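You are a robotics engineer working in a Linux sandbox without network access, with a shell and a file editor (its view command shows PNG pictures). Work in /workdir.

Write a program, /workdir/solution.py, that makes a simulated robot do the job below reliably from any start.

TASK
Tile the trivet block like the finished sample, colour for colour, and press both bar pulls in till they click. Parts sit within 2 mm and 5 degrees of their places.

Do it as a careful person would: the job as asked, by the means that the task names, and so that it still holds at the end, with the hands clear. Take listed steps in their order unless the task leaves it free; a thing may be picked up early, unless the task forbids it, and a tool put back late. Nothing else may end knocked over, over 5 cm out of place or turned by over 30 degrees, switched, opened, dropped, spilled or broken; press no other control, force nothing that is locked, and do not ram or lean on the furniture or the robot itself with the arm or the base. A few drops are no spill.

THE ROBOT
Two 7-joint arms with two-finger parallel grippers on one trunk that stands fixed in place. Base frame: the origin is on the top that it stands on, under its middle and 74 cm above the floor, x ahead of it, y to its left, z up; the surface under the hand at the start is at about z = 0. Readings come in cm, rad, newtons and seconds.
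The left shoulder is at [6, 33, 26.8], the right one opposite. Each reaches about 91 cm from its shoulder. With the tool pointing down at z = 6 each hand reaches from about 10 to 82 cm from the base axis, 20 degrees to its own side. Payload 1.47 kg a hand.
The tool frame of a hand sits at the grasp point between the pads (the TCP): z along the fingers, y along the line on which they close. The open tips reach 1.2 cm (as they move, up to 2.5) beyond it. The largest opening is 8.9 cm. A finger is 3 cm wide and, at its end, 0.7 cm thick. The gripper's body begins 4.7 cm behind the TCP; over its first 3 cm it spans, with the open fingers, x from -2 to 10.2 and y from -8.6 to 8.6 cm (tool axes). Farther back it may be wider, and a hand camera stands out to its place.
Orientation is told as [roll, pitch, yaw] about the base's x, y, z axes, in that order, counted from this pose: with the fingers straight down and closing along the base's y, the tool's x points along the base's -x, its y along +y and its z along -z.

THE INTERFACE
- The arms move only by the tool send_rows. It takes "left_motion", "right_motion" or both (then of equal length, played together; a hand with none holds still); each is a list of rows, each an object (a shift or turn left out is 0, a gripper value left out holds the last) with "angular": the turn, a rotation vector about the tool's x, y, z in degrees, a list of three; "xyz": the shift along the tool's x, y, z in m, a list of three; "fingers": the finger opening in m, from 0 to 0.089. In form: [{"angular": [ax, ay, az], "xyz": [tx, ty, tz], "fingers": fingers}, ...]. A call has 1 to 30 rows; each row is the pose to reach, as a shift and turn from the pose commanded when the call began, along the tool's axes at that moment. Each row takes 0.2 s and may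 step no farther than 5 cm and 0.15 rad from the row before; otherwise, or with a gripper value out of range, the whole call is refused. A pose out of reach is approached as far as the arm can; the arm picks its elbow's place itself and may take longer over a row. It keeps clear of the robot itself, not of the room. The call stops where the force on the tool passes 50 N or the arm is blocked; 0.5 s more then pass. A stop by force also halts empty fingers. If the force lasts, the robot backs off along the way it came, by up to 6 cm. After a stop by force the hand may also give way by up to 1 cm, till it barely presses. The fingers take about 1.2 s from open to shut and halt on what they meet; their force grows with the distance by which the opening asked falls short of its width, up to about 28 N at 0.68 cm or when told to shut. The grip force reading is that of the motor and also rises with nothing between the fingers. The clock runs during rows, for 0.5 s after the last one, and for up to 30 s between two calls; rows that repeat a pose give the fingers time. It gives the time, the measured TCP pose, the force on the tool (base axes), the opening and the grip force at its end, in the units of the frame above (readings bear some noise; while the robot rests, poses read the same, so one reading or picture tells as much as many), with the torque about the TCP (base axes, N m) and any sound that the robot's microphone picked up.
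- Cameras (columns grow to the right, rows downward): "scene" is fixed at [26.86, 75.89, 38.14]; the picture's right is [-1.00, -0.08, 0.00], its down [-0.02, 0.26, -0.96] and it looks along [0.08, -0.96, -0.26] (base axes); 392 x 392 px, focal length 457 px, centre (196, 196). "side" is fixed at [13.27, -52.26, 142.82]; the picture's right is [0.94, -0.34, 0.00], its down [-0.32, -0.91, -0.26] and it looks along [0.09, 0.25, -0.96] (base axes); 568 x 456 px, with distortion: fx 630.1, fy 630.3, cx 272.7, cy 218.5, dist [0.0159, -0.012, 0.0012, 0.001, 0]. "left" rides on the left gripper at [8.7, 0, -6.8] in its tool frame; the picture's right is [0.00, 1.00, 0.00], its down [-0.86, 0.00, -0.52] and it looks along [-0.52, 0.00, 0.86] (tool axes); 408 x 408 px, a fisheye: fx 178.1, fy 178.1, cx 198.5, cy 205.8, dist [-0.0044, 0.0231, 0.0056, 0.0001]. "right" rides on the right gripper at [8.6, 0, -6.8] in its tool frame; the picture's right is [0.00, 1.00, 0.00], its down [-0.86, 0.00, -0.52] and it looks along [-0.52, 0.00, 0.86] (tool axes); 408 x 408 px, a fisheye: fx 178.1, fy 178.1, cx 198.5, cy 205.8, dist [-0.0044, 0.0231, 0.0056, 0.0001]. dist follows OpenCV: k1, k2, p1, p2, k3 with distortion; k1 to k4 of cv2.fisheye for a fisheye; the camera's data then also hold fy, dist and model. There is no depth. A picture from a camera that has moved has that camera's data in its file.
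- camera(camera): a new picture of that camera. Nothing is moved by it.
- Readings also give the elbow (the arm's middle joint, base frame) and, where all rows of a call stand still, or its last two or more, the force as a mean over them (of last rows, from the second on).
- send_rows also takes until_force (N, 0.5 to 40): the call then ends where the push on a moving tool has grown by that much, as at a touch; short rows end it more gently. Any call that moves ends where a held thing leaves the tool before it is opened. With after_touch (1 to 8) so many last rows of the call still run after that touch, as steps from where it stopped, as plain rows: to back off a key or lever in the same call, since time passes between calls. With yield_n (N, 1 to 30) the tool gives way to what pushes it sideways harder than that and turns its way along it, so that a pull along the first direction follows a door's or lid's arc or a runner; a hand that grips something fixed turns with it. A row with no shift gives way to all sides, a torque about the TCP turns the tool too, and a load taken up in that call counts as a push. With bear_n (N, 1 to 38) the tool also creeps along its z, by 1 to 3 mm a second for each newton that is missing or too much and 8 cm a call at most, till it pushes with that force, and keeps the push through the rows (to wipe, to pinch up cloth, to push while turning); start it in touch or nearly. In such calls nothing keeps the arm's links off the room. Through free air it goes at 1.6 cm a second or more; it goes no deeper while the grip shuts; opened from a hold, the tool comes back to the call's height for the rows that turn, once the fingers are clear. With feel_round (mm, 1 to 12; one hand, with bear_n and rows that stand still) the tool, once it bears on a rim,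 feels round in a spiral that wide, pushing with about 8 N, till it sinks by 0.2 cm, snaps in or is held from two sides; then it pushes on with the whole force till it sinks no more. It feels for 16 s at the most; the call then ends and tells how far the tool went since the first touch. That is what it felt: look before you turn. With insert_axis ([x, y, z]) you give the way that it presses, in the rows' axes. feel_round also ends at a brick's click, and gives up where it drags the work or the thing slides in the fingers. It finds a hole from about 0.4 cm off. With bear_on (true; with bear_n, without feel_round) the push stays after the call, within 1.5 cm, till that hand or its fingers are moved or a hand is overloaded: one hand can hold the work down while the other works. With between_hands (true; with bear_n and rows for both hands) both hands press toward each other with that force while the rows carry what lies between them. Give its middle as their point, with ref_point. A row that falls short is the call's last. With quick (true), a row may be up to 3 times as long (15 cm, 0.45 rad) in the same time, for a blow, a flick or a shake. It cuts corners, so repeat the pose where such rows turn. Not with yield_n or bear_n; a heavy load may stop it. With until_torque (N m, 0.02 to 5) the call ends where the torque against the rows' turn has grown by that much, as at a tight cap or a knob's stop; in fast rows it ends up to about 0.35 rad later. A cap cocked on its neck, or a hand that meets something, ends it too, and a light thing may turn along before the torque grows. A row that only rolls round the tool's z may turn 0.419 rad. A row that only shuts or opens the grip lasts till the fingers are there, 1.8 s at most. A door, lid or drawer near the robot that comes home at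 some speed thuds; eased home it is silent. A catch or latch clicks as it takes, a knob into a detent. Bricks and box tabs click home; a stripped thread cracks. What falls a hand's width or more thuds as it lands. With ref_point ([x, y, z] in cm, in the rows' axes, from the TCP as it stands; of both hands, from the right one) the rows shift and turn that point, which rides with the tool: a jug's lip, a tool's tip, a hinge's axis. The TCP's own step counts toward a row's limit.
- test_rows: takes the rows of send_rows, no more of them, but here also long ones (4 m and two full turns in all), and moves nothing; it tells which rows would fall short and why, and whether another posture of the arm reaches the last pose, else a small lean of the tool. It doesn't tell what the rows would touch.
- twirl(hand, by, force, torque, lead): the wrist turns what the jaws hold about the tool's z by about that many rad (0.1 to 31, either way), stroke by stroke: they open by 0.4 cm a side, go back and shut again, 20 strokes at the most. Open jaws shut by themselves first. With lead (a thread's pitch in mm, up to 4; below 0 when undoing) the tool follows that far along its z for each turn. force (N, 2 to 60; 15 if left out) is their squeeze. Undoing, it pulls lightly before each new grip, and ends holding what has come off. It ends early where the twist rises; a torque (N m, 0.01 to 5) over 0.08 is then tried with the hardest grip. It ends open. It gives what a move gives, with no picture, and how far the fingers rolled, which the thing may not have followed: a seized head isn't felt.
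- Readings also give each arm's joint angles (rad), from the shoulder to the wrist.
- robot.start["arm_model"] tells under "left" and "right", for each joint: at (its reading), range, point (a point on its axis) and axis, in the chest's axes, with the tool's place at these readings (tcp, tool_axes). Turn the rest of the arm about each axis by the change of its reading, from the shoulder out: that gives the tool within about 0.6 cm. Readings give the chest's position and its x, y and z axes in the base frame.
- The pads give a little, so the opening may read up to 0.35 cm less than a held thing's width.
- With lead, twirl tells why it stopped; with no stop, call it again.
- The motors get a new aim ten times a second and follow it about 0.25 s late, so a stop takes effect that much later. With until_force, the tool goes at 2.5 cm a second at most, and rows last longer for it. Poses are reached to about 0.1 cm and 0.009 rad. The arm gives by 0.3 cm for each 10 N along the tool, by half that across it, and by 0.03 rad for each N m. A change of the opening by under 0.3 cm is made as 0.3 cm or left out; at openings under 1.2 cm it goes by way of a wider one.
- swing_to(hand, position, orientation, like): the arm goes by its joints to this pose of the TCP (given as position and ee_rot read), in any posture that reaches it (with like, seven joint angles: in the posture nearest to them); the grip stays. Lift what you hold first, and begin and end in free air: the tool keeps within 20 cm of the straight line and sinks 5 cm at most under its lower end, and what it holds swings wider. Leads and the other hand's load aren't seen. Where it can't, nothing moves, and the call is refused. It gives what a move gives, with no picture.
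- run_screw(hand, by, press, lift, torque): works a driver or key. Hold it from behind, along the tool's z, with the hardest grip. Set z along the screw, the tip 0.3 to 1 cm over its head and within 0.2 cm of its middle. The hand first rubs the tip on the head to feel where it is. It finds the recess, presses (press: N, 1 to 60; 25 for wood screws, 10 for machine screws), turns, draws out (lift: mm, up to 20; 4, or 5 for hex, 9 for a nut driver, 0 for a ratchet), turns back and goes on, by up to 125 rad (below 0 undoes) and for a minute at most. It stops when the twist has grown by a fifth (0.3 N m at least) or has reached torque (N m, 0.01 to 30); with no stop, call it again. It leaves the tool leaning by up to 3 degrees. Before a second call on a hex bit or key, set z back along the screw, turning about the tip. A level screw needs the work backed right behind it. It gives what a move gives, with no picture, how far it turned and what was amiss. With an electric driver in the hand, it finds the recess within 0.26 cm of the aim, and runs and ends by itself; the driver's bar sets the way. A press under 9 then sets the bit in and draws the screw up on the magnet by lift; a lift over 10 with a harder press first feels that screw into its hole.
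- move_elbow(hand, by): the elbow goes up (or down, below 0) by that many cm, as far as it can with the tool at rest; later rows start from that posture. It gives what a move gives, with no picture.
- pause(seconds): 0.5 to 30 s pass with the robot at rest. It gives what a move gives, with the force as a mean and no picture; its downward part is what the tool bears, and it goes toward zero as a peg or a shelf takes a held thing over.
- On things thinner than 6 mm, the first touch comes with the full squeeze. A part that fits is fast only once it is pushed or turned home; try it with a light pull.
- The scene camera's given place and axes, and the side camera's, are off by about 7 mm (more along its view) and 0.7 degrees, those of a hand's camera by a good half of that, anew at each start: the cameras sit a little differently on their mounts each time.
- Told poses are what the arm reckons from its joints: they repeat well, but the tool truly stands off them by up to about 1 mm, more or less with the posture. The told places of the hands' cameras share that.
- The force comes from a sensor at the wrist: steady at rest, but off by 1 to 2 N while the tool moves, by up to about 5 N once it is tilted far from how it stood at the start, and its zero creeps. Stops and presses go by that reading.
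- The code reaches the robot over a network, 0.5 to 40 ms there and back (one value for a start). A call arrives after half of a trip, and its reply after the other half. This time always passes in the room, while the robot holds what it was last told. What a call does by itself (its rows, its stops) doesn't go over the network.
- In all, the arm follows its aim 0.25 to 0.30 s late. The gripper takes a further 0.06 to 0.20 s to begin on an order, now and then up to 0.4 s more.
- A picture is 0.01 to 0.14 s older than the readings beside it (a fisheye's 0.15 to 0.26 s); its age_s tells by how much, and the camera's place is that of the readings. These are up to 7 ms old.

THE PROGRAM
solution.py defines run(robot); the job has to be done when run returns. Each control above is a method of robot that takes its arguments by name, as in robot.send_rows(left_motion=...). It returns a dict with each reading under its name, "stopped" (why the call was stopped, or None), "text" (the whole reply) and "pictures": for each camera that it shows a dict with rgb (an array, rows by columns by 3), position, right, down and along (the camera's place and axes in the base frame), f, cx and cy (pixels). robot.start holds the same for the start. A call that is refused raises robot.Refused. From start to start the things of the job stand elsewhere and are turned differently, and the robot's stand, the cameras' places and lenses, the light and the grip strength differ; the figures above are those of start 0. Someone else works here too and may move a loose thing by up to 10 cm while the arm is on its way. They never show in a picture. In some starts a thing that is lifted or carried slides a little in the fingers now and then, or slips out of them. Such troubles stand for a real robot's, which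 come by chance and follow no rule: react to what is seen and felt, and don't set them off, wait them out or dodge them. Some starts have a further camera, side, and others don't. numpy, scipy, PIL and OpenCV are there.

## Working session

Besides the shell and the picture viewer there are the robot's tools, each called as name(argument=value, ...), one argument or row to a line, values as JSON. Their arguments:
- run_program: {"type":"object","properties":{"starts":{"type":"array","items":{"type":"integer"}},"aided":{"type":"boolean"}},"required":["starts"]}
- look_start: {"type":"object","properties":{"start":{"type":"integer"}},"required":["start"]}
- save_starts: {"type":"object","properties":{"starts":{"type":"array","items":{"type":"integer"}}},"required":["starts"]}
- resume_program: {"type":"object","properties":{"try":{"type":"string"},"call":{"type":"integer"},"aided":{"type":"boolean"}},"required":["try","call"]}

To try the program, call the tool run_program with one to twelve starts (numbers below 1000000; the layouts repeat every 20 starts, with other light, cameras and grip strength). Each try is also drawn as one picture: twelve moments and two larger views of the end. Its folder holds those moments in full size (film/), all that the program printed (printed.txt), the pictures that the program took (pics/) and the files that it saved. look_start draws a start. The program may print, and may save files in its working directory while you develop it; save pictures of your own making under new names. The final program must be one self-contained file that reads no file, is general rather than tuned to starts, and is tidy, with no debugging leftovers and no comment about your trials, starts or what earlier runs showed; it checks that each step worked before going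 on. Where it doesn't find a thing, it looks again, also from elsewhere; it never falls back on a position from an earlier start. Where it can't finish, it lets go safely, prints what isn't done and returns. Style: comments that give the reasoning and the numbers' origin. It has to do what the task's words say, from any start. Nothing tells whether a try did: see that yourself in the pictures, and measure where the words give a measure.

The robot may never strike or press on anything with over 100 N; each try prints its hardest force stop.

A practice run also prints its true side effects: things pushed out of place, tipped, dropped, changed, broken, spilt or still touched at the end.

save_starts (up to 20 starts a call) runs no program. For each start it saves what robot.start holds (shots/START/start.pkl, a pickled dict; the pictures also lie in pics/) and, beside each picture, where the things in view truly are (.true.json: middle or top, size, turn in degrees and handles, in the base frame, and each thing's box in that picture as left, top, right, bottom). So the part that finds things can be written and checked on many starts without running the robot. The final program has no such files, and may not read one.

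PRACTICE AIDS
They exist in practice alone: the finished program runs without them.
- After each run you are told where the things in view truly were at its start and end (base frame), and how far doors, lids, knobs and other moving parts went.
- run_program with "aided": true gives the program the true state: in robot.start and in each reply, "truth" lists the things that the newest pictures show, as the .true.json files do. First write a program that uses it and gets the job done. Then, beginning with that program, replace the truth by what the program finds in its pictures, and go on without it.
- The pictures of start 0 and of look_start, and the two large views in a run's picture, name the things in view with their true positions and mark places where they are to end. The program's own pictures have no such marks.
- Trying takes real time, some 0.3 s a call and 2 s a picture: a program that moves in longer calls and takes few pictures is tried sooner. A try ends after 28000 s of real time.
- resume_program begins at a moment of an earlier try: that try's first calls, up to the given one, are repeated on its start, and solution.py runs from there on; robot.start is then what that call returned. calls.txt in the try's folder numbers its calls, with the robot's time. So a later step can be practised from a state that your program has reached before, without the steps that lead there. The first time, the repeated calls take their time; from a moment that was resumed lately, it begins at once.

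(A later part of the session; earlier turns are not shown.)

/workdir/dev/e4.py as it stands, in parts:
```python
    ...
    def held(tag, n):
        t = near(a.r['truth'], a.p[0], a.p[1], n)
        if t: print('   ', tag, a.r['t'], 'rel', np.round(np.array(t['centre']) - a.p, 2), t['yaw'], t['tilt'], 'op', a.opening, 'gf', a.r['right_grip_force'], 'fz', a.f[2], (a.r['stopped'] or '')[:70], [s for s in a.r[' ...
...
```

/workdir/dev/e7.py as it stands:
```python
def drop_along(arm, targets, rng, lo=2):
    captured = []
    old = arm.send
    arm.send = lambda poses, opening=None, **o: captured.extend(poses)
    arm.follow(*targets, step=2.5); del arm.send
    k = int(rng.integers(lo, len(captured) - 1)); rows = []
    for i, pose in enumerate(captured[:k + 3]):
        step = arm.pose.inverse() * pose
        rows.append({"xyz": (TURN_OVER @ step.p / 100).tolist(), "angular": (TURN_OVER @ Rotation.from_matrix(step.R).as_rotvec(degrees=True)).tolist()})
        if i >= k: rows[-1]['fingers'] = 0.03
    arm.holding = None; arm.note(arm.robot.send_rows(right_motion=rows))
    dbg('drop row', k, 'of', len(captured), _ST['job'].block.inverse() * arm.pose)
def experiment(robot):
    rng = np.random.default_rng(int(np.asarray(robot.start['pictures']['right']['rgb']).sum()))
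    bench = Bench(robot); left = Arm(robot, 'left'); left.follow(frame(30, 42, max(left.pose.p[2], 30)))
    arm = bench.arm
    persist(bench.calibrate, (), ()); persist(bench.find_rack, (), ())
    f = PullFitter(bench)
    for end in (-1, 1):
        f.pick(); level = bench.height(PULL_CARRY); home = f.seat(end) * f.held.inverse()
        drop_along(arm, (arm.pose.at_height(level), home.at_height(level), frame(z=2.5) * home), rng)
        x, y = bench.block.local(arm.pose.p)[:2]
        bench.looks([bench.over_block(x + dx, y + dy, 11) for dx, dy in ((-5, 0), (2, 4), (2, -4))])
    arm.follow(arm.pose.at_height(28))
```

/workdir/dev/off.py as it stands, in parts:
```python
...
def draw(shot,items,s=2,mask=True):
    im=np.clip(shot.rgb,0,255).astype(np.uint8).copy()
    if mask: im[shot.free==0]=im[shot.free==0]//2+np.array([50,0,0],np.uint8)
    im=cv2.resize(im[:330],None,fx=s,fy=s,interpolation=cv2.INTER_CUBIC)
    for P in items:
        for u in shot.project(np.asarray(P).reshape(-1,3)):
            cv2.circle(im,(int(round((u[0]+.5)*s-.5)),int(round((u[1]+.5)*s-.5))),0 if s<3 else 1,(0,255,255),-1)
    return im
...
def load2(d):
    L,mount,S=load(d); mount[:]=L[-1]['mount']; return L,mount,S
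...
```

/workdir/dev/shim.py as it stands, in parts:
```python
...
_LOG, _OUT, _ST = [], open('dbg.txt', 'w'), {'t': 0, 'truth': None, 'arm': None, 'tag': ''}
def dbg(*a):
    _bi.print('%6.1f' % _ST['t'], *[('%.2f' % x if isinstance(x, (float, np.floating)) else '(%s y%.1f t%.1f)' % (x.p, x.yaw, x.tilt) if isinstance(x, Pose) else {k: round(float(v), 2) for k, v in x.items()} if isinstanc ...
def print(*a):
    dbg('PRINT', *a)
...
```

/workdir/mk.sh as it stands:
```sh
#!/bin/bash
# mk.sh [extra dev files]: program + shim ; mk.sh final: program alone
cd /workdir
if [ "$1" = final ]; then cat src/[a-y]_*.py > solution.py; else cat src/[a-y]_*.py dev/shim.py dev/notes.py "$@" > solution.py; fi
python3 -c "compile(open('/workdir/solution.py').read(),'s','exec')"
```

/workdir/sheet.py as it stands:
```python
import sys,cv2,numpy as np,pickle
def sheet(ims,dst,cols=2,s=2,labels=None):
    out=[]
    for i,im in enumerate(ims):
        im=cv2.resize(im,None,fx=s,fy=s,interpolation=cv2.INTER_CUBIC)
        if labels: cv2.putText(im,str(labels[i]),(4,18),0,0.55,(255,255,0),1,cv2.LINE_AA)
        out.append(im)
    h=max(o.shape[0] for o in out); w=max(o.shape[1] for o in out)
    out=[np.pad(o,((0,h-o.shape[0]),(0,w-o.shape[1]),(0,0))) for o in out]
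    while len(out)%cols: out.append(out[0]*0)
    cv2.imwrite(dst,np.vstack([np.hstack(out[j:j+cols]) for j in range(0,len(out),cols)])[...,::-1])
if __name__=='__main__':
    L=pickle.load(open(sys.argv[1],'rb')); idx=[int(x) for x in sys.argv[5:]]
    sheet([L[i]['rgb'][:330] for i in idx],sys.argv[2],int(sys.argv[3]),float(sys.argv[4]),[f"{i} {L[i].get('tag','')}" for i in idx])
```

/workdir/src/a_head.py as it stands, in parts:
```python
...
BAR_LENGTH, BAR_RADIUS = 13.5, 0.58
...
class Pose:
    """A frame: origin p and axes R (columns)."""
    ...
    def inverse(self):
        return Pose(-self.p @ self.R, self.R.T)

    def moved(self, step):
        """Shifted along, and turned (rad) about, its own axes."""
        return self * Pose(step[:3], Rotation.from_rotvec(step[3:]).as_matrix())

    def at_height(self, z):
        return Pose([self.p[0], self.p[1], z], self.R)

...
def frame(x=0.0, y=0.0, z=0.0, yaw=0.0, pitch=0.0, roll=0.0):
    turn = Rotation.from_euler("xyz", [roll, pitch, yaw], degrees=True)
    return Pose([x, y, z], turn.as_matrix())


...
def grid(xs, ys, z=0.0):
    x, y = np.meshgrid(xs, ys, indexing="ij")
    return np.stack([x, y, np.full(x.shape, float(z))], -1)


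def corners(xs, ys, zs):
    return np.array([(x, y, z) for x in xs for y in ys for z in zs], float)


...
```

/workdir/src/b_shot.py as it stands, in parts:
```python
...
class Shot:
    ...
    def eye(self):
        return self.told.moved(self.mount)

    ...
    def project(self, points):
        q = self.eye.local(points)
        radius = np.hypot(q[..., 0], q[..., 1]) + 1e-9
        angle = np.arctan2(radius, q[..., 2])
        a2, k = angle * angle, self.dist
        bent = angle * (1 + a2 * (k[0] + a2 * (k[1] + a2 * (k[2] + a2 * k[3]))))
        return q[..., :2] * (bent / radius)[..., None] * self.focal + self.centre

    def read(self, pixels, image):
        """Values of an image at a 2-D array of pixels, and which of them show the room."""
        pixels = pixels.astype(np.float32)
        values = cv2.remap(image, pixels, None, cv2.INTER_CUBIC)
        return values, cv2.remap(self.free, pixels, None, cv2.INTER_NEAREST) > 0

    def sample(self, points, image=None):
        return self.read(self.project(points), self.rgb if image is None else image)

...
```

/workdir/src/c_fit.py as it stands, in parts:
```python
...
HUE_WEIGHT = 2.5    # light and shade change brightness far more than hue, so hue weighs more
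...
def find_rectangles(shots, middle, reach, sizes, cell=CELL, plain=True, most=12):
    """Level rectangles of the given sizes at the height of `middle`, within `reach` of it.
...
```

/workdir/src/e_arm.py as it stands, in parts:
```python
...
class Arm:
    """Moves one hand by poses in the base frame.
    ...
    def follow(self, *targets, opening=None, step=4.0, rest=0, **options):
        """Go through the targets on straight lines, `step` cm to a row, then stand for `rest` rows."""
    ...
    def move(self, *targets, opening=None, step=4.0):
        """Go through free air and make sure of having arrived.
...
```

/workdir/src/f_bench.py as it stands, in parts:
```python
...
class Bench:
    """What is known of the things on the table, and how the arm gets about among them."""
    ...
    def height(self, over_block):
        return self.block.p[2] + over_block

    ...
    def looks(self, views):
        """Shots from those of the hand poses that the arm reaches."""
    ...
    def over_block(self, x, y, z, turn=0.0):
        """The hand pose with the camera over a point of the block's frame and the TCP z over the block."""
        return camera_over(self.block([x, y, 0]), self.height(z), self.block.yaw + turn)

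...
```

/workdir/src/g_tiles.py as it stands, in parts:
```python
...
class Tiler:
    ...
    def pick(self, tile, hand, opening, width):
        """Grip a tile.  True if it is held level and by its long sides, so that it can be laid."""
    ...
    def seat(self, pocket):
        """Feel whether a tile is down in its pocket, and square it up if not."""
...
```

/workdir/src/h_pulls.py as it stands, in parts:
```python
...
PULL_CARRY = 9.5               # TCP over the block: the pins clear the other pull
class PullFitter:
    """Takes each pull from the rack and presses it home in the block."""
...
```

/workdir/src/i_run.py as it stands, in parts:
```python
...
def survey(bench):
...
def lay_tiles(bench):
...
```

View /workdir/v/a.png

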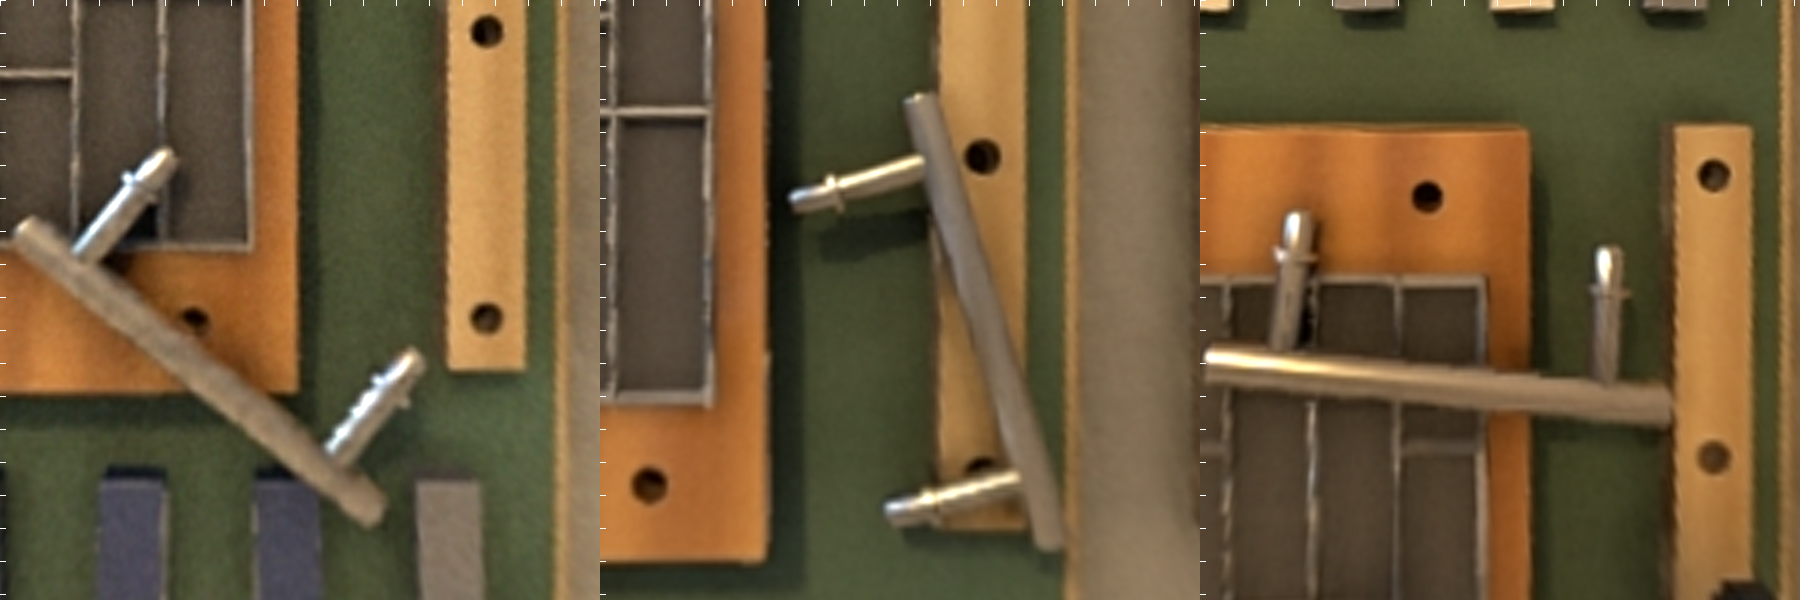

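```bash
cd /workdir && cat > dev/pl.py <<'E'
from off import *
POST = (4.8, 0.45, 4.5)
def rods():
    bar = [(x, 0, 0, 1, 0, 0, BAR_RADIUS) for x in np.linspace(-6.4, 6.4, 16)]
    posts = [(x, 0, -z, 0, 0, 1, POST[1]) for x in (-POST[0], POST[0]) for z in (1.1, 1.5, 1.9, 2.3, 2.7, 3.7)]
    return np.array(bar + posts)
RODS = rods()
def tones(shot, blur):
    image = np.log(cv2.GaussianBlur(shot.rgb, (0, 0), blur) + 15)
    light = image.mean(2, keepdims=True)
    return light + HUE_WEIGHT * (image - light)
def outline_scores(shots, images, places, turns, count=None):
    rods = RODS[:count]
    axis = places[:, None] + np.einsum("nij,mj->nmi", turns, rods[:, :3])
    along = np.einsum("nij,mj->nmi", turns, rods[:, 3:6])
    total = weight = 0
    for shot, image in zip(shots, images):
        beside = np.cross(axis - shot.eye.p, along)
        beside /= np.linalg.norm(beside, axis=2, keepdims=True)
        middle = shot.project(axis)
        radius = shot.project(axis + beside * rods[:, 6:]) - middle
        pixel = 1.2 * radius / np.linalg.norm(radius, axis=2, keepdims=True)
        sides = []
        for way in (-1, 1):
            (inside, _), (outside, seen) = (shot.read(middle + way * (radius + k * pixel), image) for k in (-1, 1))
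            step = np.linalg.norm(inside - outside, axis=2)
            sides.append(seen * step / (step + 0.35))
        total = total + np.sqrt(sides[0] * sides[1]); weight = weight + seen
    return total / np.maximum(weight, 2)
def pull_scores(shots, images, places, turns):
    s = outline_scores(shots, images, places, turns)
    return s[:, :16].mean(1) * 0.5 + 0.5 * np.sqrt(s[:, 16:22].mean(1) * s[:, 22:].mean(1))
def spot_pull(shots, mat):
    images = [tones(shot, 0.8) for shot in shots]
    bars = []
    for shot, level in product(shots, (mat + 1, mat + 4, mat + 7)):
        for sc, _, guess in find_rectangles([shot], shot.eye.at_height(level).p, 15, [(BAR_LENGTH, 2 * BAR_RADIUS)], plain=False, most=8):
            ends = guess(corners((-6, 6), (0,), (0,))) - shot.eye.p
            z = np.array([(a, b) for a in np.arange(-0.5, 8.5, 0.4) for b in np.arange(-0.5, 8.5, 0.4) if abs(a - b) < 7 and abs((a+b)/2 + mat - level) < 2.5]) + mat
            ends = shot.eye.p + ends * ((z - shot.eye.p[2]) / ends[:, 2])[..., None]
            way = ends[:, 1] - ends[:, 0]
            turns = Rotation.from_euler("yz", np.stack([-np.arctan2(way[:, 2], np.hypot(*way[:, :2].T)), np.arctan2(way[:, 1], way[:, 0])], 1)).as_matrix()
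            s = outline_scores(shots, images, ends.mean(1), turns, 16).mean(1)
            bars.append((s.max(), Pose(ends.mean(1)[s.argmax()], turns[s.argmax()])))
    bars.sort(key=lambda b: -b[0])
    out = []
    rng = np.random.default_rng(0)
    for sb, bar in bars[:25]:
        steps = np.array([(x, 0, 0, r, 0, 0) for x in np.arange(-3, 3.1, 0.25) for r in np.radians(np.arange(0, 360, 10))])
        pose = bar
        for spread in (0, 1, 0.6, 0.3):
            if spread: steps = rng.normal(size=(300, 6)) * spread * [0.15, 0.1, 0.1, 0.1, 0.02, 0.02]; steps[0] = 0
            s = pull_scores(shots, images, pose(steps[:, :3]), pose.R @ Rotation.from_rotvec(steps[:, 3:]).as_matrix())
            pose = pose.moved(steps[s.argmax()])
        out.append((s.max(), pose, sb))
    return sorted(out, key=lambda o: -o[0])
def wire(p):
    pts = [(x, 0, 0) for x in np.linspace(-6.75, 6.75, 28)] + [(x, 0, -z) for x in (-4.8, 4.8) for z in np.linspace(0, 4.5, 10)]
    return p(np.array(pts))
if __name__ == '__main__':
    ims = []; lab = []
    for s in range(1, 7):
        L, m, S = load2(f'015_start{s}'); b = Pose(*L[-1]['block'])
        for i in (len(L) - 7, len(L) - 3):
            t = time.time(); shots = [S(i + k) for k in range(3)]
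            r = spot_pull(shots, b.p[2] - 3); best = r[0]; q = b.inverse() * best[1]
            other = next((o for o in r if np.linalg.norm(o[1].p - best[1].p) > 1.5), (0,))
            print(s, i, '%.2f bar %.2f next %.2f' % (best[0], best[2], other[0]), q.p, 'hits', sum(o[0] > best[0] - 0.03 for o in r), '%.1fs' % (time.time() - t))
            ims.append(draw(shots[0], [wire(best[1])], 3, False)[60:840, 150:1080]); lab.append(f'{s}/{i} {best[0]:.2f}')
    sheet(ims, '/workdir/v/a.png', 4, 0.43, lab)
E
cd dev && python3 pl.py
```

```text
1 9 0.72 bar 0.57 next 0.59 [-6.153  7.977  0.607] hits 3 3.2s
1 13 0.57 bar 0.42 next 0.54 [ 8.575 15.633 -3.093] hits 1 3.1s
2 9 0.50 bar 0.47 next 0.50 [-5.147 -8.008 -1.645] hits 5 3.1s
2 13 0.51 bar 0.55 next 0.49 [10.733 10.698  2.864] hits 2 3.1s
3 9 0.71 bar 0.62 next 0.60 [-8.813  8.732 -2.381] hits 4 3.1s
3 13 0.74 bar 0.68 next 0.53 [13.991  5.037  0.794] hits 2 3.2s
4 9 0.57 bar 0.52 next 0.57 [-7.446 16.599 -2.245] hits 4 3.2s
4 13 0.70 bar 0.63 next 0.59 [10.559  8.762 -2.283] hits 2 3.1s
5 9 0.73 bar 0.60 next 0.63 [-7.737  5.258  1.431] hits 4 3.1s
5 13 0.49 bar 0.38 next 0.48 [11.168 -0.179  0.259] hits 7 3.1s
6 9 0.75 bar 0.72 next 0.62 [-8.657  9.29  -2.532] hits 1 3.1s
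6 13 0.78 bar 0.75 next 0.65 [ 8.423  9.343 -2.282] hits 2 3.1s
```

View /workdir/v/a.png

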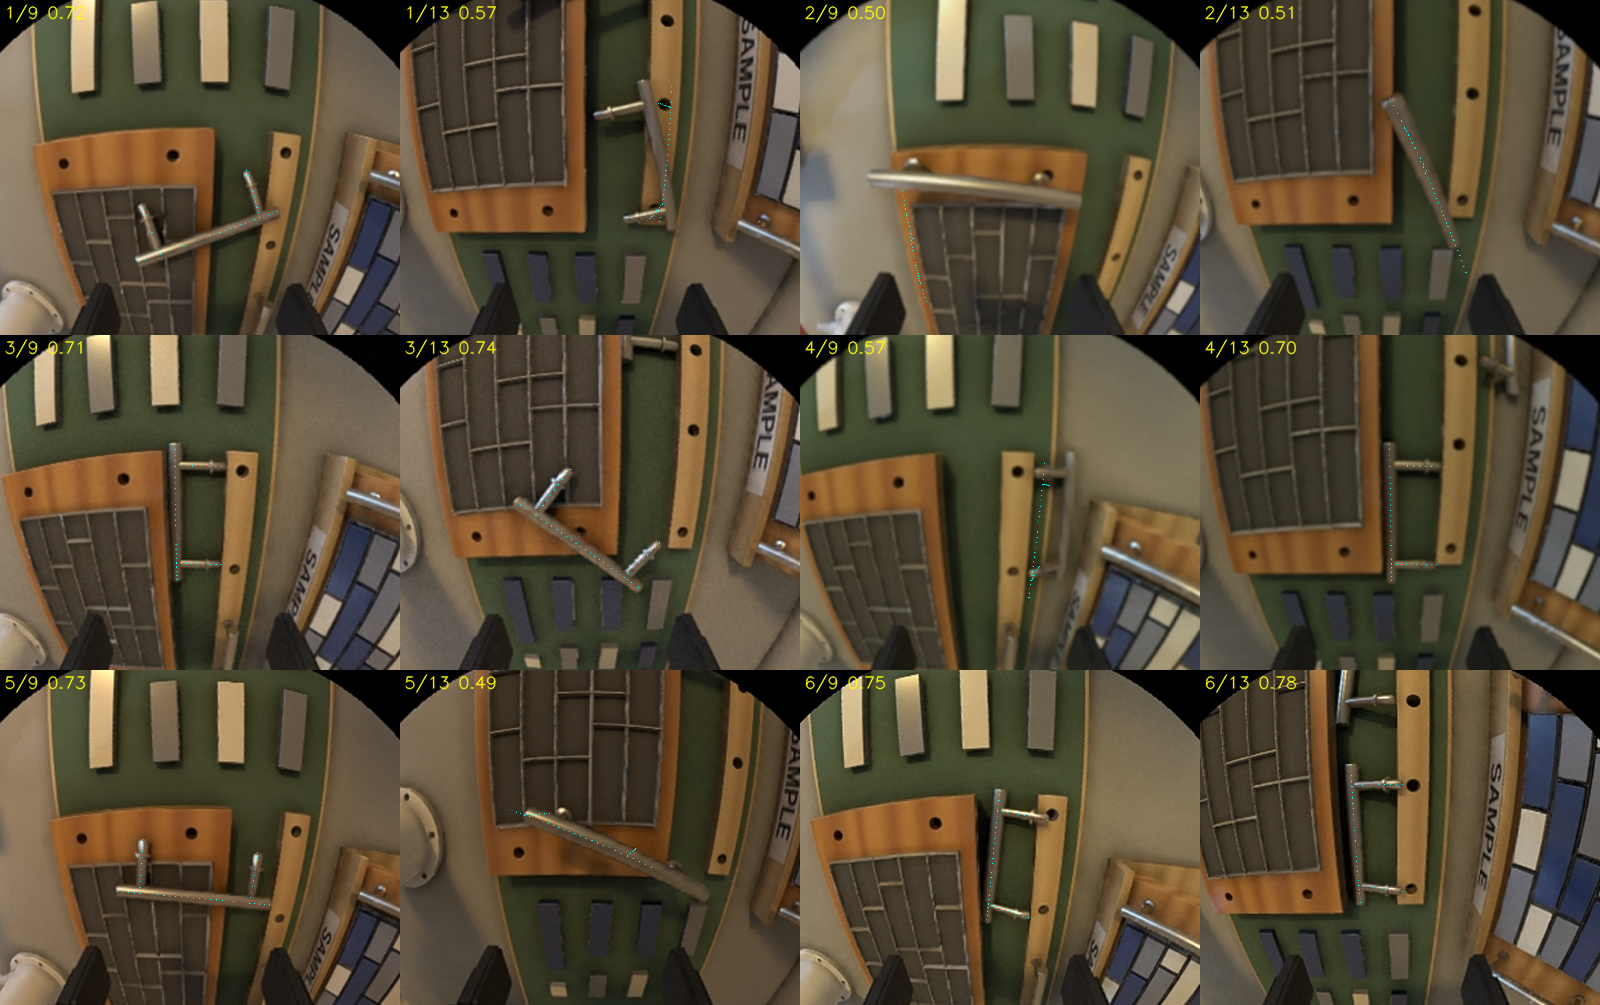

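```bash
cd /workdir/dev && cat > o21.py <<'E'
from pl import *
def ch(v): v=np.log(v+15); return np.stack([v[...,0]-v[...,2], v[...,1]-(v[...,0]+v[...,2])/2],-1)
for s,i in ((1,9),(3,9),(3,13),(4,13),(5,9),(6,9)):
    L,m,S=load2(f'015_start{s}'); b=Pose(*L[-1]['block']); shots=[S(i+k) for k in range(3)]
    p=spot_pull(shots,b.p[2]-3)[0][1]
    v=np.concatenate([ch(sh.sample(p(RODS[None,:,:3]))[0][0]) for sh in shots])
    f=lambda x,y,z: ch(shots[0].sample(b(grid([x],[y],z)))[0][0,0])
    x=-1 if i==9 else 1
    print(s,'steel',np.percentile(v,[10,50,90],0).T.ravel(),'wood',f(x*12.9,0,0),'rack',f(x*9,14.2,-1.5),'mat',f(x*17,5,-3),'table',f(x*15,20,-3.9))
E
python3 o21.py
```

```text
1 steel [0.2   0.341 0.377 0.016 0.032 0.05 ] wood [0.992 0.102] rack [0.736 0.104] mat [0.284 0.191] table [0.389 0.055]
3 steel [0.286 0.364 0.436 0.015 0.038 0.078] wood [0.941 0.1  ] rack [0.715 0.088] mat [0.278 0.179] table [0.386 0.056]
3 steel [0.22  0.33  0.376 0.01  0.029 0.057] wood [0.973 0.084] rack [0.703 0.094] mat [0.185 0.148] table [0.329 0.037]
4 steel [0.228 0.304 0.384 0.051 0.073 0.093] wood [0.868 0.092] rack [0.704 0.144] mat [0.46  0.171] table [0.337 0.082]
5 steel [0.343 0.46  0.536 0.027 0.05  0.081] wood [1.08  0.101] rack [0.812 0.108] mat [0.375 0.202] table [0.454 0.045]
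6 steel [0.165 0.3   0.455 0.018 0.05  0.095] wood [1.016 0.122] rack [0.785 0.136] mat [0.296 0.214] table [0.438 0.084]
```

```bash
cd /workdir && python3 - <<'E'
s=open('dev/e7.py').read()
s=s[:s.index('def experiment')]+'''def experiment(robot):
    rng = np.random.default_rng(int(np.asarray(robot.start['pictures']['right']['rgb']).sum()))
    bench = Bench(robot); left = Arm(robot, 'left'); left.follow(frame(30, 42, max(left.pose.p[2], 30)))
    arm = bench.arm
    survey(bench); lay_tiles(bench)
    views = [bench.over_block(x, y, 14) for x, y in ((-22, 2), (-22, 13), (-10, 13), (-10, 2), (2, 2), (2, 13), (14, 13), (14, 2), (26, 2), (26, 13))]
    def tour(tag):
        n = len(_LOG); bench.looks(views); dbg('TOUR', tag, n, len(_LOG), 'call', _ST['n'])
    tour('ref')
    f = PullFitter(bench)
    for end in (-1, 1):
        f.pick(); level = bench.height(PULL_CARRY); home = f.seat(end) * f.held.inverse()
        drop_along(arm, (arm.pose.at_height(level), home.at_height(level), frame(z=2.5) * home), rng, 1)
        arm.move(arm.pose.at_height(bench.height(14)))
        tour('after')
    arm.follow(arm.pose.at_height(28))
'''
s=s.replace("k = int(rng.integers(lo, len(captured) - 1))","k = int(min(rng.integers(lo, len(captured) - 2), rng.integers(lo, len(captured) + 8)))")
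open('dev/e9.py','w').write(s)
E
./mk.sh dev/e9.py; cat dev/notes.py | grep -n 'doubtful'
```

```text
26:after(Bench, 'doubtful_pockets', lambda s, r: dbg('doubtful', [str(p) for p in r]))
```

run_program(
  starts=[120,122,126,129,130,134,137,138,139,147],
  aided=true,
)

```text
start 120: the program ran to its end; ended at 517 s after 339 calls; force stops 0; side effects: none; picture: runs/017_start120/film.png
truly, at the start (base frame, cm): trivet block middle [27.5, -22.0, 2.6], turned -90.0 degrees; long tile middle [24.5, -46.0, 1.4], turned -89.0 degrees; square tile middle [24.5, -55.4, 1.4], turned -90.0 degrees; long tile middle [24.5, 2.0, 1.4], turned -92.0 degrees; square tile middle [24.5, 11.4, 1.4], turned -90.0 degrees; medium tile middle [30.0, -44.7, 1.4], turned -92.0 degrees; short tile middle [30.0, -54.1, 1.4], turned -91.0 degrees; medium tile middle [30.0, 0.7, 1.4], turned -88.0 degrees; short tile middle [30.0, 10.1, 1.4], turned -90.0 degrees; medium tile middle [35.5, -44.7, 1.4], turned -88.0 degrees; short tile middle [35.5, -54.1, 1.4], turned -92.0 degrees; medium tile middle [35.5, 0.7, 1.4], turned -89.0 degrees; short tile middle [35.5, 10.1, 1.4], turned -91.0 degrees; medium tile middle [41.0, -44.7, 1.4], turned -88.0 degrees; short tile middle [41.0, -54.1, 1.4], turned -91.0 degrees; medium tile middle [41.0, 0.7, 1.4], turned -92.0 degrees
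truly, at the end (base frame, cm): trivet block middle [27.5, -22.0, 2.6], turned -90.0 degrees; long tile middle [24.9, -22.0, 4.4], turned -90.0 degrees; square tile middle [27.5, -12.9, 4.4], turned -90.0 degrees; long tile middle [30.1, -16.8, 4.4], turned -90.0 degrees; square tile middle [30.1, -23.3, 4.4], turned -90.0 degrees; medium tile middle [22.3, -15.5, 4.4], turned -90.0 degrees; short tile middle [27.5, -29.8, 4.4], turned -90.0 degrees; medium tile middle [27.5, -18.1, 4.4], turned -90.0 degrees; short tile middle [24.9, -29.8, 4.4], turned -90.0 degrees; medium tile middle [30.1, -28.5, 4.4], turned -90.0 degrees; short tile middle [22.3, -22.0, 4.4], turned -90.0 degrees; medium tile middle [32.7, -20.7, 4.4], turned -90.0 degrees; short tile middle [32.7, -14.1, 4.4], turned -90.0 degrees; medium tile middle [22.3, -28.5, 4.4], turned -90.0 degrees; short tile middle [27.5, -24.6, 4.4], turned -90.0 degrees; medium tile middle [32.7, -28.5, 4.4], turned -90.0 degrees

start 122: the program ran to its end; ended at 511 s after 351 calls; force stops 0; side effects: none; picture: runs/017_start122/film.png
truly, at the start (base frame, cm): trivet block middle [27.0, -20.1, 2.6], turned -90.0 degrees; long tile middle [23.9, -44.1, 1.4], turned -89.0 degrees; square tile middle [23.9, -53.5, 1.4], turned -90.0 degrees; long tile middle [24.1, 3.9, 1.4], turned -92.0 degrees; square tile middle [24.2, 13.3, 1.4], turned -90.0 degrees; medium tile middle [29.4, -42.8, 1.4], turned -92.0 degrees; short tile middle [29.4, -52.2, 1.4], turned -91.0 degrees; medium tile middle [29.6, 2.6, 1.4], turned -88.0 degrees; short tile middle [29.6, 12.0, 1.4], turned -90.0 degrees; medium tile middle [34.9, -42.8, 1.4], turned -88.0 degrees; short tile middle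 [34.9, -52.2, 1.4], turned -92.0 degrees; medium tile middle [35.1, 2.6, 1.4], turned -89.0 degrees; short tile middle [35.1, 12.0, 1.4], turned -91.0 degrees; medium tile middle [40.4, -42.9, 1.4], turned -88.0 degrees; short tile middle [40.4, -52.3, 1.4], turned -91.0 degrees; medium tile middle [40.6, 2.5, 1.4], turned -92.0 degrees
truly, at the end (base frame, cm): trivet block middle [27.0, -20.1, 2.6], turned -90.0 degrees; long tile middle [24.4, -20.1, 4.4], turned -90.0 degrees; square tile middle [27.1, -11.0, 4.4], turned -90.0 degrees; long tile middle [29.7, -14.9, 4.4], turned -90.0 degrees; square tile middle [29.6, -21.4, 4.4], turned -90.0 degrees; medium tile middle [21.9, -13.5, 4.4], turned -90.0 degrees; short tile middle [27.0, -27.9, 4.4], turned -90.0 degrees; medium tile middle [27.1, -16.2, 4.4], turned -90.0 degrees; short tile middle [21.8, -20.0, 4.4], turned -90.0 degrees; medium tile middle [29.6, -26.6, 4.4], turned -90.0 degrees; short tile middle [24.4, -27.9, 4.4], turned -91.0 degrees; medium tile middle [32.3, -18.8, 4.4], turned -90.0 degrees; short tile middle [27.0, -22.7, 4.4], turned -90.0 degrees; medium tile middle [21.8, -26.5, 4.4], turned -90.0 degrees; short tile middle [32.3, -12.3, 4.4], turned -90.0 degrees; medium tile middle [32.2, -26.7, 4.4], turned -90.0 degrees

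start 126: the program ran to its end; ended at 552 s after 369 calls; force stops 0; side effects: none; picture: runs/017_start126/film.png
truly, at the start (base frame, cm): trivet block middle [27.5, -22.0, 2.6], turned -90.0 degrees; long tile middle [24.5, -46.0, 1.4], turned -89.0 degrees; square tile middle [24.5, -55.4, 1.4], turned -90.0 degrees; long tile middle [24.5, 2.0, 1.4], turned -92.0 degrees; square tile middle [24.5, 11.4, 1.4], turned -90.0 degrees; medium tile middle [30.0, -44.7, 1.4], turned -92.0 degrees; short tile middle [30.0, -54.1, 1.4], turned -91.0 degrees; medium tile middle [30.0, 0.7, 1.4], turned -88.0 degrees; short tile middle [30.0, 10.1, 1.4], turned -90.0 degrees; medium tile middle [35.5, -44.7, 1.4], turned -88.0 degrees; short tile middle [35.5, -54.1, 1.4], turned -92.0 degrees; medium tile middle [35.5, 0.7, 1.4], turned -89.0 degrees; short tile middle [35.5, 10.1, 1.4], turned -91.0 degrees; medium tile middle [41.0, -44.7, 1.4], turned -88.0 degrees; short tile middle [41.0, -54.1, 1.4], turned -91.0 degrees; medium tile middle [41.0, 0.7, 1.4], turned -92.0 degrees
truly, at the end (base frame, cm): trivet block middle [27.5, -22.0, 2.6], turned -90.0 degrees; long tile middle [24.9, -22.0, 4.4], turned -90.0 degrees; square tile middle [27.5, -12.9, 4.4], turned -90.0 degrees; long tile middle [30.1, -16.8, 4.4], turned -90.0 degrees; square tile middle [30.1, -23.3, 4.4], turned -90.0 degrees; medium tile middle [22.3, -15.5, 4.4], turned -90.0 degrees; short tile middle [24.9, -14.2, 4.4], turned -89.0 degrees; medium tile middle [32.7, -28.5, 4.4], turned -90.0 degrees; short tile middle [24.9, -29.8, 4.4], turned -90.0 degrees; medium tile middle [30.1, -28.5, 4.4], turned -90.0 degrees; short tile middle [22.3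, -22.0, 4.4], turned -90.0 degrees; medium tile middle [32.7, -20.7, 4.4], turned -90.0 degrees; short tile middle [32.7, -14.2, 4.4], turned -90.0 degrees; medium tile middle [22.3, -28.5, 4.4], turned -90.0 degrees; short tile middle [27.5, -24.6, 4.4], turned -90.0 degrees; medium tile middle [27.5, -18.0, 4.4], turned -90.0 degrees

start 129: the program ran to its end; ended at 507 s after 346 calls; force stops 0; side effects: none; picture: runs/017_start129/film.png
truly, at the start (base frame, cm): trivet block middle [27.5, -22.0, 2.6], turned -90.0 degrees; long tile middle [24.5, -46.0, 1.4], turned -89.0 degrees; square tile middle [24.5, -55.4, 1.4], turned -90.0 degrees; long tile middle [24.5, 2.0, 1.4], turned -92.0 degrees; square tile middle [24.5, 11.4, 1.4], turned -90.0 degrees; medium tile middle [30.0, -44.7, 1.4], turned -92.0 degrees; short tile middle [30.0, -54.1, 1.4], turned -91.0 degrees; medium tile middle [30.0, 0.7, 1.4], turned -88.0 degrees; short tile middle [30.0, 10.1, 1.4], turned -90.0 degrees; medium tile middle [35.5, -44.7, 1.4], turned -88.0 degrees; short tile middle [35.5, -54.1, 1.4], turned -92.0 degrees; medium tile middle [35.5, 0.7, 1.4], turned -89.0 degrees; short tile middle [35.5, 10.1, 1.4], turned -91.0 degrees; medium tile middle [41.0, -44.7, 1.4], turned -88.0 degrees; short tile middle [41.0, -54.1, 1.4], turned -91.0 degrees; medium tile middle [41.0, 0.7, 1.4], turned -92.0 degrees
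truly, at the end (base frame, cm): trivet block middle [27.5, -22.0, 2.6], turned -90.0 degrees; long tile middle [24.9, -22.0, 4.4], turned -90.0 degrees; square tile middle [27.5, -12.9, 4.4], turned -90.0 degrees; long tile middle [30.1, -16.8, 4.4], turned -90.0 degrees; square tile middle [30.1, -23.3, 4.4], turned -90.0 degrees; medium tile middle [22.3, -15.5, 4.4], turned -90.0 degrees; short tile middle [27.5, -29.8, 4.4], turned -90.0 degrees; medium tile middle [27.5, -18.1, 4.4], turned -90.0 degrees; short tile middle [22.3, -22.0, 4.4], turned -90.0 degrees; medium tile middle [30.1, -28.5, 4.4], turned -90.0 degrees; short tile middle [24.9, -29.8, 4.4], turned -91.0 degrees; medium tile middle [32.7, -20.7, 4.4], turned -90.0 degrees; short tile middle [27.5, -24.6, 4.4], turned -90.0 degrees; medium tile middle [32.7, -28.5, 4.4], turned -90.0 degrees; short tile middle [32.7, -14.2, 4.4], turned -90.0 degrees; medium tile middle [22.3, -28.5, 4.4], turned -90.0 degrees

start 130: the program ran to its end; ended at 560 s after 374 calls; force stops 0; side effects: none; picture: runs/017_start130/film.png
truly, at the start (base frame, cm): trivet block middle [27.5, -22.0, 2.6], turned -90.0 degrees; long tile middle [24.5, -46.0, 1.4], turned -89.0 degrees; square tile middle [24.5, -55.4, 1.4], turned -90.0 degrees; long tile middle [24.5, 2.0, 1.4], turned -92.0 degrees; square tile middle [24.5, 11.4, 1.4], turned -90.0 degrees; medium tile middle [30.0, -44.7, 1.4], turned -92.0 degrees; short tile middle [30.0, -54.1, 1.4], turned -91.0 degrees; medium tile middle [30.0, 0.7, 1.4], turned -88.0 degrees; short tile middle [30.0, 10.1, 1.4], turned -90.0 degrees; medium tile middle [35.5, -44.7, 1.4], turned -88.0 degrees; short tile middle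 [35.5, -54.1, 1.4], turned -92.0 degrees; medium tile middle [35.5, 0.7, 1.4], turned -89.0 degrees; short tile middle [35.5, 10.1, 1.4], turned -91.0 degrees; medium tile middle [41.0, -44.7, 1.4], turned -88.0 degrees; short tile middle [41.0, -54.1, 1.4], turned -91.0 degrees; medium tile middle [41.0, 0.7, 1.4], turned -92.0 degrees
truly, at the end (base frame, cm): trivet block middle [27.5, -22.0, 2.6], turned -90.0 degrees; long tile middle [24.9, -22.0, 4.4], turned -90.0 degrees; square tile middle [27.5, -12.9, 4.4], turned -90.0 degrees; long tile middle [30.1, -16.8, 4.4], turned -90.0 degrees; square tile middle [30.1, -23.3, 4.4], turned -90.0 degrees; medium tile middle [30.1, -28.5, 4.4], turned -90.0 degrees; short tile middle [27.5, -29.8, 4.4], turned -90.0 degrees; medium tile middle [32.8, -28.5, 4.4], turned -90.0 degrees; short tile middle [22.3, -22.0, 4.4], turned -90.0 degrees; medium tile middle [22.3, -15.5, 4.4], turned -90.0 degrees; short tile middle [24.9, -29.8, 4.4], turned -90.0 degrees; medium tile middle [32.7, -20.7, 4.4], turned -90.0 degrees; short tile middle [27.5, -24.6, 4.4], turned -90.0 degrees; medium tile middle [22.3, -28.5, 4.4], turned -90.0 degrees; short tile middle [32.7, -14.2, 4.4], turned -90.0 degrees; medium tile middle [27.5, -18.1, 4.4], turned -90.0 degrees

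start 134: the program ran to its end; ended at 313 s after 168 calls; force stops 0; side effects: none; picture: runs/017_start134/film.png
truly, at the start (base frame, cm): trivet block middle [27.5, -22.0, 2.6], turned -90.0 degrees; long tile middle [24.5, -46.0, 1.4], turned -89.0 degrees; square tile middle [24.5, -55.4, 1.4], turned -90.0 degrees; long tile middle [24.5, 2.0, 1.4], turned -92.0 degrees; square tile middle [24.5, 11.4, 1.4], turned -90.0 degrees; medium tile middle [30.0, -44.7, 1.4], turned -92.0 degrees; short tile middle [30.0, -54.1, 1.4], turned -91.0 degrees; medium tile middle [30.0, 0.7, 1.4], turned -88.0 degrees; short tile middle [30.0, 10.1, 1.4], turned -90.0 degrees; medium tile middle [35.5, -44.7, 1.4], turned -88.0 degrees; short tile middle [35.5, -54.1, 1.4], turned -92.0 degrees; medium tile middle [35.5, 0.7, 1.4], turned -89.0 degrees; short tile middle [35.5, 10.1, 1.4], turned -91.0 degrees; medium tile middle [41.0, -44.7, 1.4], turned -88.0 degrees; short tile middle [41.0, -54.1, 1.4], turned -91.0 degrees; medium tile middle [41.0, 0.7, 1.4], turned -92.0 degrees
truly, at the end (base frame, cm): trivet block middle [27.5, -22.0, 2.6], turned -90.0 degrees; long tile middle [24.5, -46.0, 1.4], turned -89.0 degrees; square tile middle [20.8, -51.8, 1.4], turned -88.0 degrees; long tile middle [24.5, 2.0, 1.4], turned -92.0 degrees; square tile middle [24.5, 11.4, 1.4], turned -90.0 degrees; medium tile middle [30.0, -44.7, 1.4], turned -92.0 degrees; short tile middle [30.0, -54.1, 1.4], turned -91.0 degrees; medium tile middle [30.0, 0.7, 1.4], turned -88.0 degrees; short tile middle [30.0, 10.1, 1.4], turned -90.0 degrees; medium tile middle [35.5, -44.7, 1.4], turned -88.0 degrees; short tile middle [35.5, -54.1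, 1.4], turned -92.0 degrees; medium tile middle [35.5, 0.7, 1.4], turned -89.0 degrees; short tile middle [35.5, 10.1, 1.4], turned -91.0 degrees; medium tile middle [41.0, -44.7, 1.4], turned -88.0 degrees; short tile middle [41.0, -54.1, 1.4], turned -91.0 degrees; medium tile middle [41.0, 0.7, 1.4], turned -92.0 degrees
         ~~~~~~~~~~~~~~~~~~~~~~~~~~~~~~~~~~~~~^^^^^^^^^^^^^^^
  File "solution.py", line 1551, in experiment
    survey(bench); lay_tiles(bench)
                   ~~~~~~~~~^^^^^^^
  File "solution.py", line 1388, in lay_tiles
    for pocket in [pocket for pocket in order if not tiler.lay(pocket, may_wait=True)]:
                                                     ~~~~~~~~~^^^^^^^^^^^^^^^^^^^^^^^
  File "solution.py", line 1482, in new
    note(self, *a, **k); return old(self, *a, **k)
                                ~~~^^^^^^^^^^^^^^^
  File "solution.py", line 1070, in lay
    raise GiveUp(f"{pocket} could not be laid")
<run_path>.GiveUp: the tile of row 3, units 1 to 1 could not be laid

start 137: the program ran to its end; ended at 723 s after 457 calls; force stops 0; side effects: none; picture: runs/017_start137/film.png
truly, at the start (base frame, cm): trivet block middle [27.5, -22.0, 2.6], turned -90.0 degrees; long tile middle [24.5, -46.0, 1.4], turned -89.0 degrees; square tile middle [24.5, -55.4, 1.4], turned -90.0 degrees; long tile middle [24.5, 2.0, 1.4], turned -92.0 degrees; square tile middle [24.5, 11.4, 1.4], turned -90.0 degrees; medium tile middle [30.0, -44.7, 1.4], turned -92.0 degrees; short tile middle [30.0, -54.1, 1.4], turned -91.0 degrees; medium tile middle [30.0, 0.7, 1.4], turned -88.0 degrees; short tile middle [30.0, 10.1, 1.4], turned -90.0 degrees; medium tile middle [35.5, -44.7, 1.4], turned -88.0 degrees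; short tile middle [35.5, -54.1, 1.4], turned -92.0 degrees; medium tile middle [35.5, 0.7, 1.4], turned -89.0 degrees; short tile middle [35.5, 10.1, 1.4], turned -91.0 degrees; medium tile middle [41.0, -44.7, 1.4], turned -88.0 degrees; short tile middle [41.0, -54.1, 1.4], turned -91.0 degrees; medium tile middle [41.0, 0.7, 1.4], turned -92.0 degrees
truly, at the end (base frame, cm): trivet block middle [27.5, -22.0, 2.6], turned -90.0 degrees; long tile middle [24.9, -22.0, 4.4], turned -90.0 degrees; square tile middle [27.5, -12.9, 4.4], turned -90.0 degrees; long tile middle [30.1, -16.8, 4.4], turned -90.0 degrees; square tile middle [30.1, -23.3, 4.4], turned -90.0 degrees; medium tile middle [22.3, -15.5, 4.4], turned -90.0 degrees; short tile middle [27.5, -29.8, 4.4], turned -90.0 degrees; medium tile middle [27.5, -18.1, 4.4], turned -90.0 degrees; short tile middle [22.3, -21.9, 4.4], turned -90.0 degrees; medium tile middle [30.1, -28.5, 4.4], turned -90.0 degrees; short tile middle [24.9, -29.8, 4.4], turned -90.0 degrees; medium tile middle [32.7, -20.7, 4.4], turned -90.0 degrees; short tile middle [32.7, -14.2, 4.4], turned -90.0 degrees; medium tile middle [22.3, -28.5, 4.4], turned -90.0 degrees; short tile middle [27.5, -24.6, 4.4], turned -90.0 degrees; medium tile middle [32.7, -28.5, 4.4], turned -90.0 degrees

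start 138: the program ran to its end; ended at 506 s after 342 calls; force stops 0; side effects: none; picture: runs/017_start138/film.png
truly, at the start (base frame, cm): trivet block middle [27.5, -22.0, 2.6], turned -90.0 degrees; long tile middle [24.5, -46.0, 1.4], turned -89.0 degrees; square tile middle [24.5, -55.4, 1.4], turned -90.0 degrees; long tile middle [24.5, 2.0, 1.4], turned -92.0 degrees; square tile middle [24.5, 11.4, 1.4], turned -90.0 degrees; medium tile middle [30.0, -44.7, 1.4], turned -92.0 degrees; short tile middle [30.0, -54.1, 1.4], turned -91.0 degrees; medium tile middle [30.0, 0.7, 1.4], turned -88.0 degrees; short tile middle [30.0, 10.1, 1.4], turned -90.0 degrees; medium tile middle [35.5, -44.7, 1.4], turned -88.0 degrees; short tile middle [35.5, -54.1, 1.4], turned -92.0 degrees; medium tile middle [35.5, 0.7, 1.4], turned -89.0 degrees; short tile middle [35.5, 10.1, 1.4], turned -91.0 degrees; medium tile middle [41.0, -44.7, 1.4], turned -88.0 degrees; short tile middle [41.0, -54.1, 1.4], turned -91.0 degrees; medium tile middle [41.0, 0.7, 1.4], turned -92.0 degrees
truly, at the end (base frame, cm): trivet block middle [27.5, -22.0, 2.6], turned -90.0 degrees; long tile middle [24.9, -22.0, 4.4], turned -90.0 degrees; square tile middle [27.5, -12.9, 4.4], turned -91.0 degrees; long tile middle [30.1, -16.8, 4.4], turned -90.0 degrees; square tile middle [30.1, -23.3, 4.4], turned -90.0 degrees; medium tile middle [22.3, -15.5, 4.4], turned -90.0 degrees; short tile middle [27.5, -29.8, 4.4], turned -90.0 degrees; medium tile middle [27.5, -18.1, 4.4], turned -90.0 degrees; short tile middle [22.3, -22.0, 4.4], turned -90.0 degrees; medium tile middle [30.1, -28.5, 4.4], turned -90.0 degrees; short tile middle [25.0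, -29.8, 4.4], turned -90.0 degrees; medium tile middle [32.7, -20.7, 4.4], turned -90.0 degrees; short tile middle [27.5, -24.6, 4.4], turned -90.0 degrees; medium tile middle [22.3, -28.5, 4.4], turned -90.0 degrees; short tile middle [32.7, -14.2, 4.4], turned -90.0 degrees; medium tile middle [32.7, -28.5, 4.4], turned -90.0 degrees

start 139: the program ran to its end; ended at 567 s after 364 calls; force stops 0; side effects: none; picture: runs/017_start139/film.png
truly, at the start (base frame, cm): trivet block middle [27.5, -22.0, 2.6], turned -90.0 degrees; long tile middle [24.5, -46.0, 1.4], turned -89.0 degrees; square tile middle [24.5, -55.4, 1.4], turned -90.0 degrees; long tile middle [24.5, 2.0, 1.4], turned -92.0 degrees; square tile middle [24.5, 11.4, 1.4], turned -90.0 degrees; medium tile middle [30.0, -44.7, 1.4], turned -92.0 degrees; short tile middle [30.0, -54.1, 1.4], turned -91.0 degrees; medium tile middle [30.0, 0.7, 1.4], turned -88.0 degrees; short tile middle [30.0, 10.1, 1.4], turned -90.0 degrees; medium tile middle [35.5, -44.7, 1.4], turned -88.0 degrees; short tile middle [35.5, -54.1, 1.4], turned -92.0 degrees; medium tile middle [35.5, 0.7, 1.4], turned -89.0 degrees; short tile middle [35.5, 10.1, 1.4], turned -91.0 degrees; medium tile middle [41.0, -44.7, 1.4], turned -88.0 degrees; short tile middle [41.0, -54.1, 1.4], turned -91.0 degrees; medium tile middle [41.0, 0.7, 1.4], turned -92.0 degrees
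truly, at the end (base frame, cm): trivet block middle [27.5, -22.0, 2.6], turned -90.0 degrees; long tile middle [24.9, -22.0, 4.4], turned -90.0 degrees; square tile middle [27.5, -12.9, 4.4], turned -90.0 degrees; long tile middle [30.1, -16.8, 4.4], turned -90.0 degrees; square tile middle [30.1, -23.3, 4.4], turned -92.0 degrees; medium tile middle [30.1, -28.5, 4.4], turned -90.0 degrees; short tile middle [24.9, -14.2, 4.4], turned -90.0 degrees; medium tile middle [27.5, -18.1, 4.4], turned -90.0 degrees; short tile middle [22.3, -22.0, 4.4], turned -90.0 degrees; medium tile middle [22.3, -15.5, 4.4], turned -90.0 degrees; short tile middle [24.9, -29.8, 4.4], turned -90.0 degrees; medium tile middle [32.7, -20.7, 4.4], turned -90.0 degrees; short tile middle [32.7, -14.2, 4.4], turned -90.0 degrees; medium tile middle [32.7, -28.5, 4.4], turned -90.0 degrees; short tile middle [27.5, -24.6, 4.4], turned -90.0 degrees; medium tile middle [22.3, -28.5, 4.4], turned -90.0 degrees

start 147: the program ran to its end; ended at 568 s after 375 calls; force stops 0; side effects: none; picture: runs/017_start147/film.png
truly, at the start (base frame, cm): trivet block middle [27.5, -22.0, 2.6], turned -90.0 degrees; long tile middle [24.5, -46.0, 1.4], turned -89.0 degrees; square tile middle [24.5, -55.4, 1.4], turned -90.0 degrees; long tile middle [24.5, 2.0, 1.4], turned -92.0 degrees; square tile middle [24.5, 11.4, 1.4], turned -90.0 degrees; medium tile middle [30.0, -44.7, 1.4], turned -92.0 degrees; short tile middle [30.0, -54.1, 1.4], turned -91.0 degrees; medium tile middle [30.0, 0.7, 1.4], turned -88.0 degrees; short tile middle [30.0, 10.1, 1.4], turned -90.0 degrees; medium tile middle [35.5, -44.7, 1.4], turned -88.0 degrees; short tile middle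 [35.5, -54.1, 1.4], turned -92.0 degrees; medium tile middle [35.5, 0.7, 1.4], turned -89.0 degrees; short tile middle [35.5, 10.1, 1.4], turned -91.0 degrees; medium tile middle [41.0, -44.7, 1.4], turned -88.0 degrees; short tile middle [41.0, -54.1, 1.4], turned -91.0 degrees; medium tile middle [41.0, 0.7, 1.4], turned -92.0 degrees
truly, at the end (base frame, cm): trivet block middle [27.5, -22.0, 2.6], turned -90.0 degrees; long tile middle [24.9, -22.0, 4.4], turned -90.0 degrees; square tile middle [27.5, -12.9, 4.4], turned -90.0 degrees; long tile middle [30.1, -16.8, 4.4], turned -90.0 degrees; square tile middle [30.1, -23.3, 4.4], turned -90.0 degrees; medium tile middle [30.1, -28.5, 4.4], turned -89.0 degrees; short tile middle [27.5, -29.8, 4.4], turned -90.0 degrees; medium tile middle [27.5, -18.1, 4.4], turned -90.0 degrees; short tile middle [22.3, -22.0, 4.4], turned -90.0 degrees; medium tile middle [22.3, -15.5, 4.4], turned -90.0 degrees; short tile middle [24.9, -29.8, 4.4], turned -90.0 degrees; medium tile middle [32.7, -20.7, 4.4], turned -90.0 degrees; short tile middle [32.7, -14.2, 4.4], turned -90.0 degrees; medium tile middle [32.7, -28.5, 4.4], turned -89.0 degrees; short tile middle [27.5, -24.6, 4.4], turned -90.0 degrees; medium tile middle [22.3, -28.5, 4.4], turned -90.0 degrees
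```

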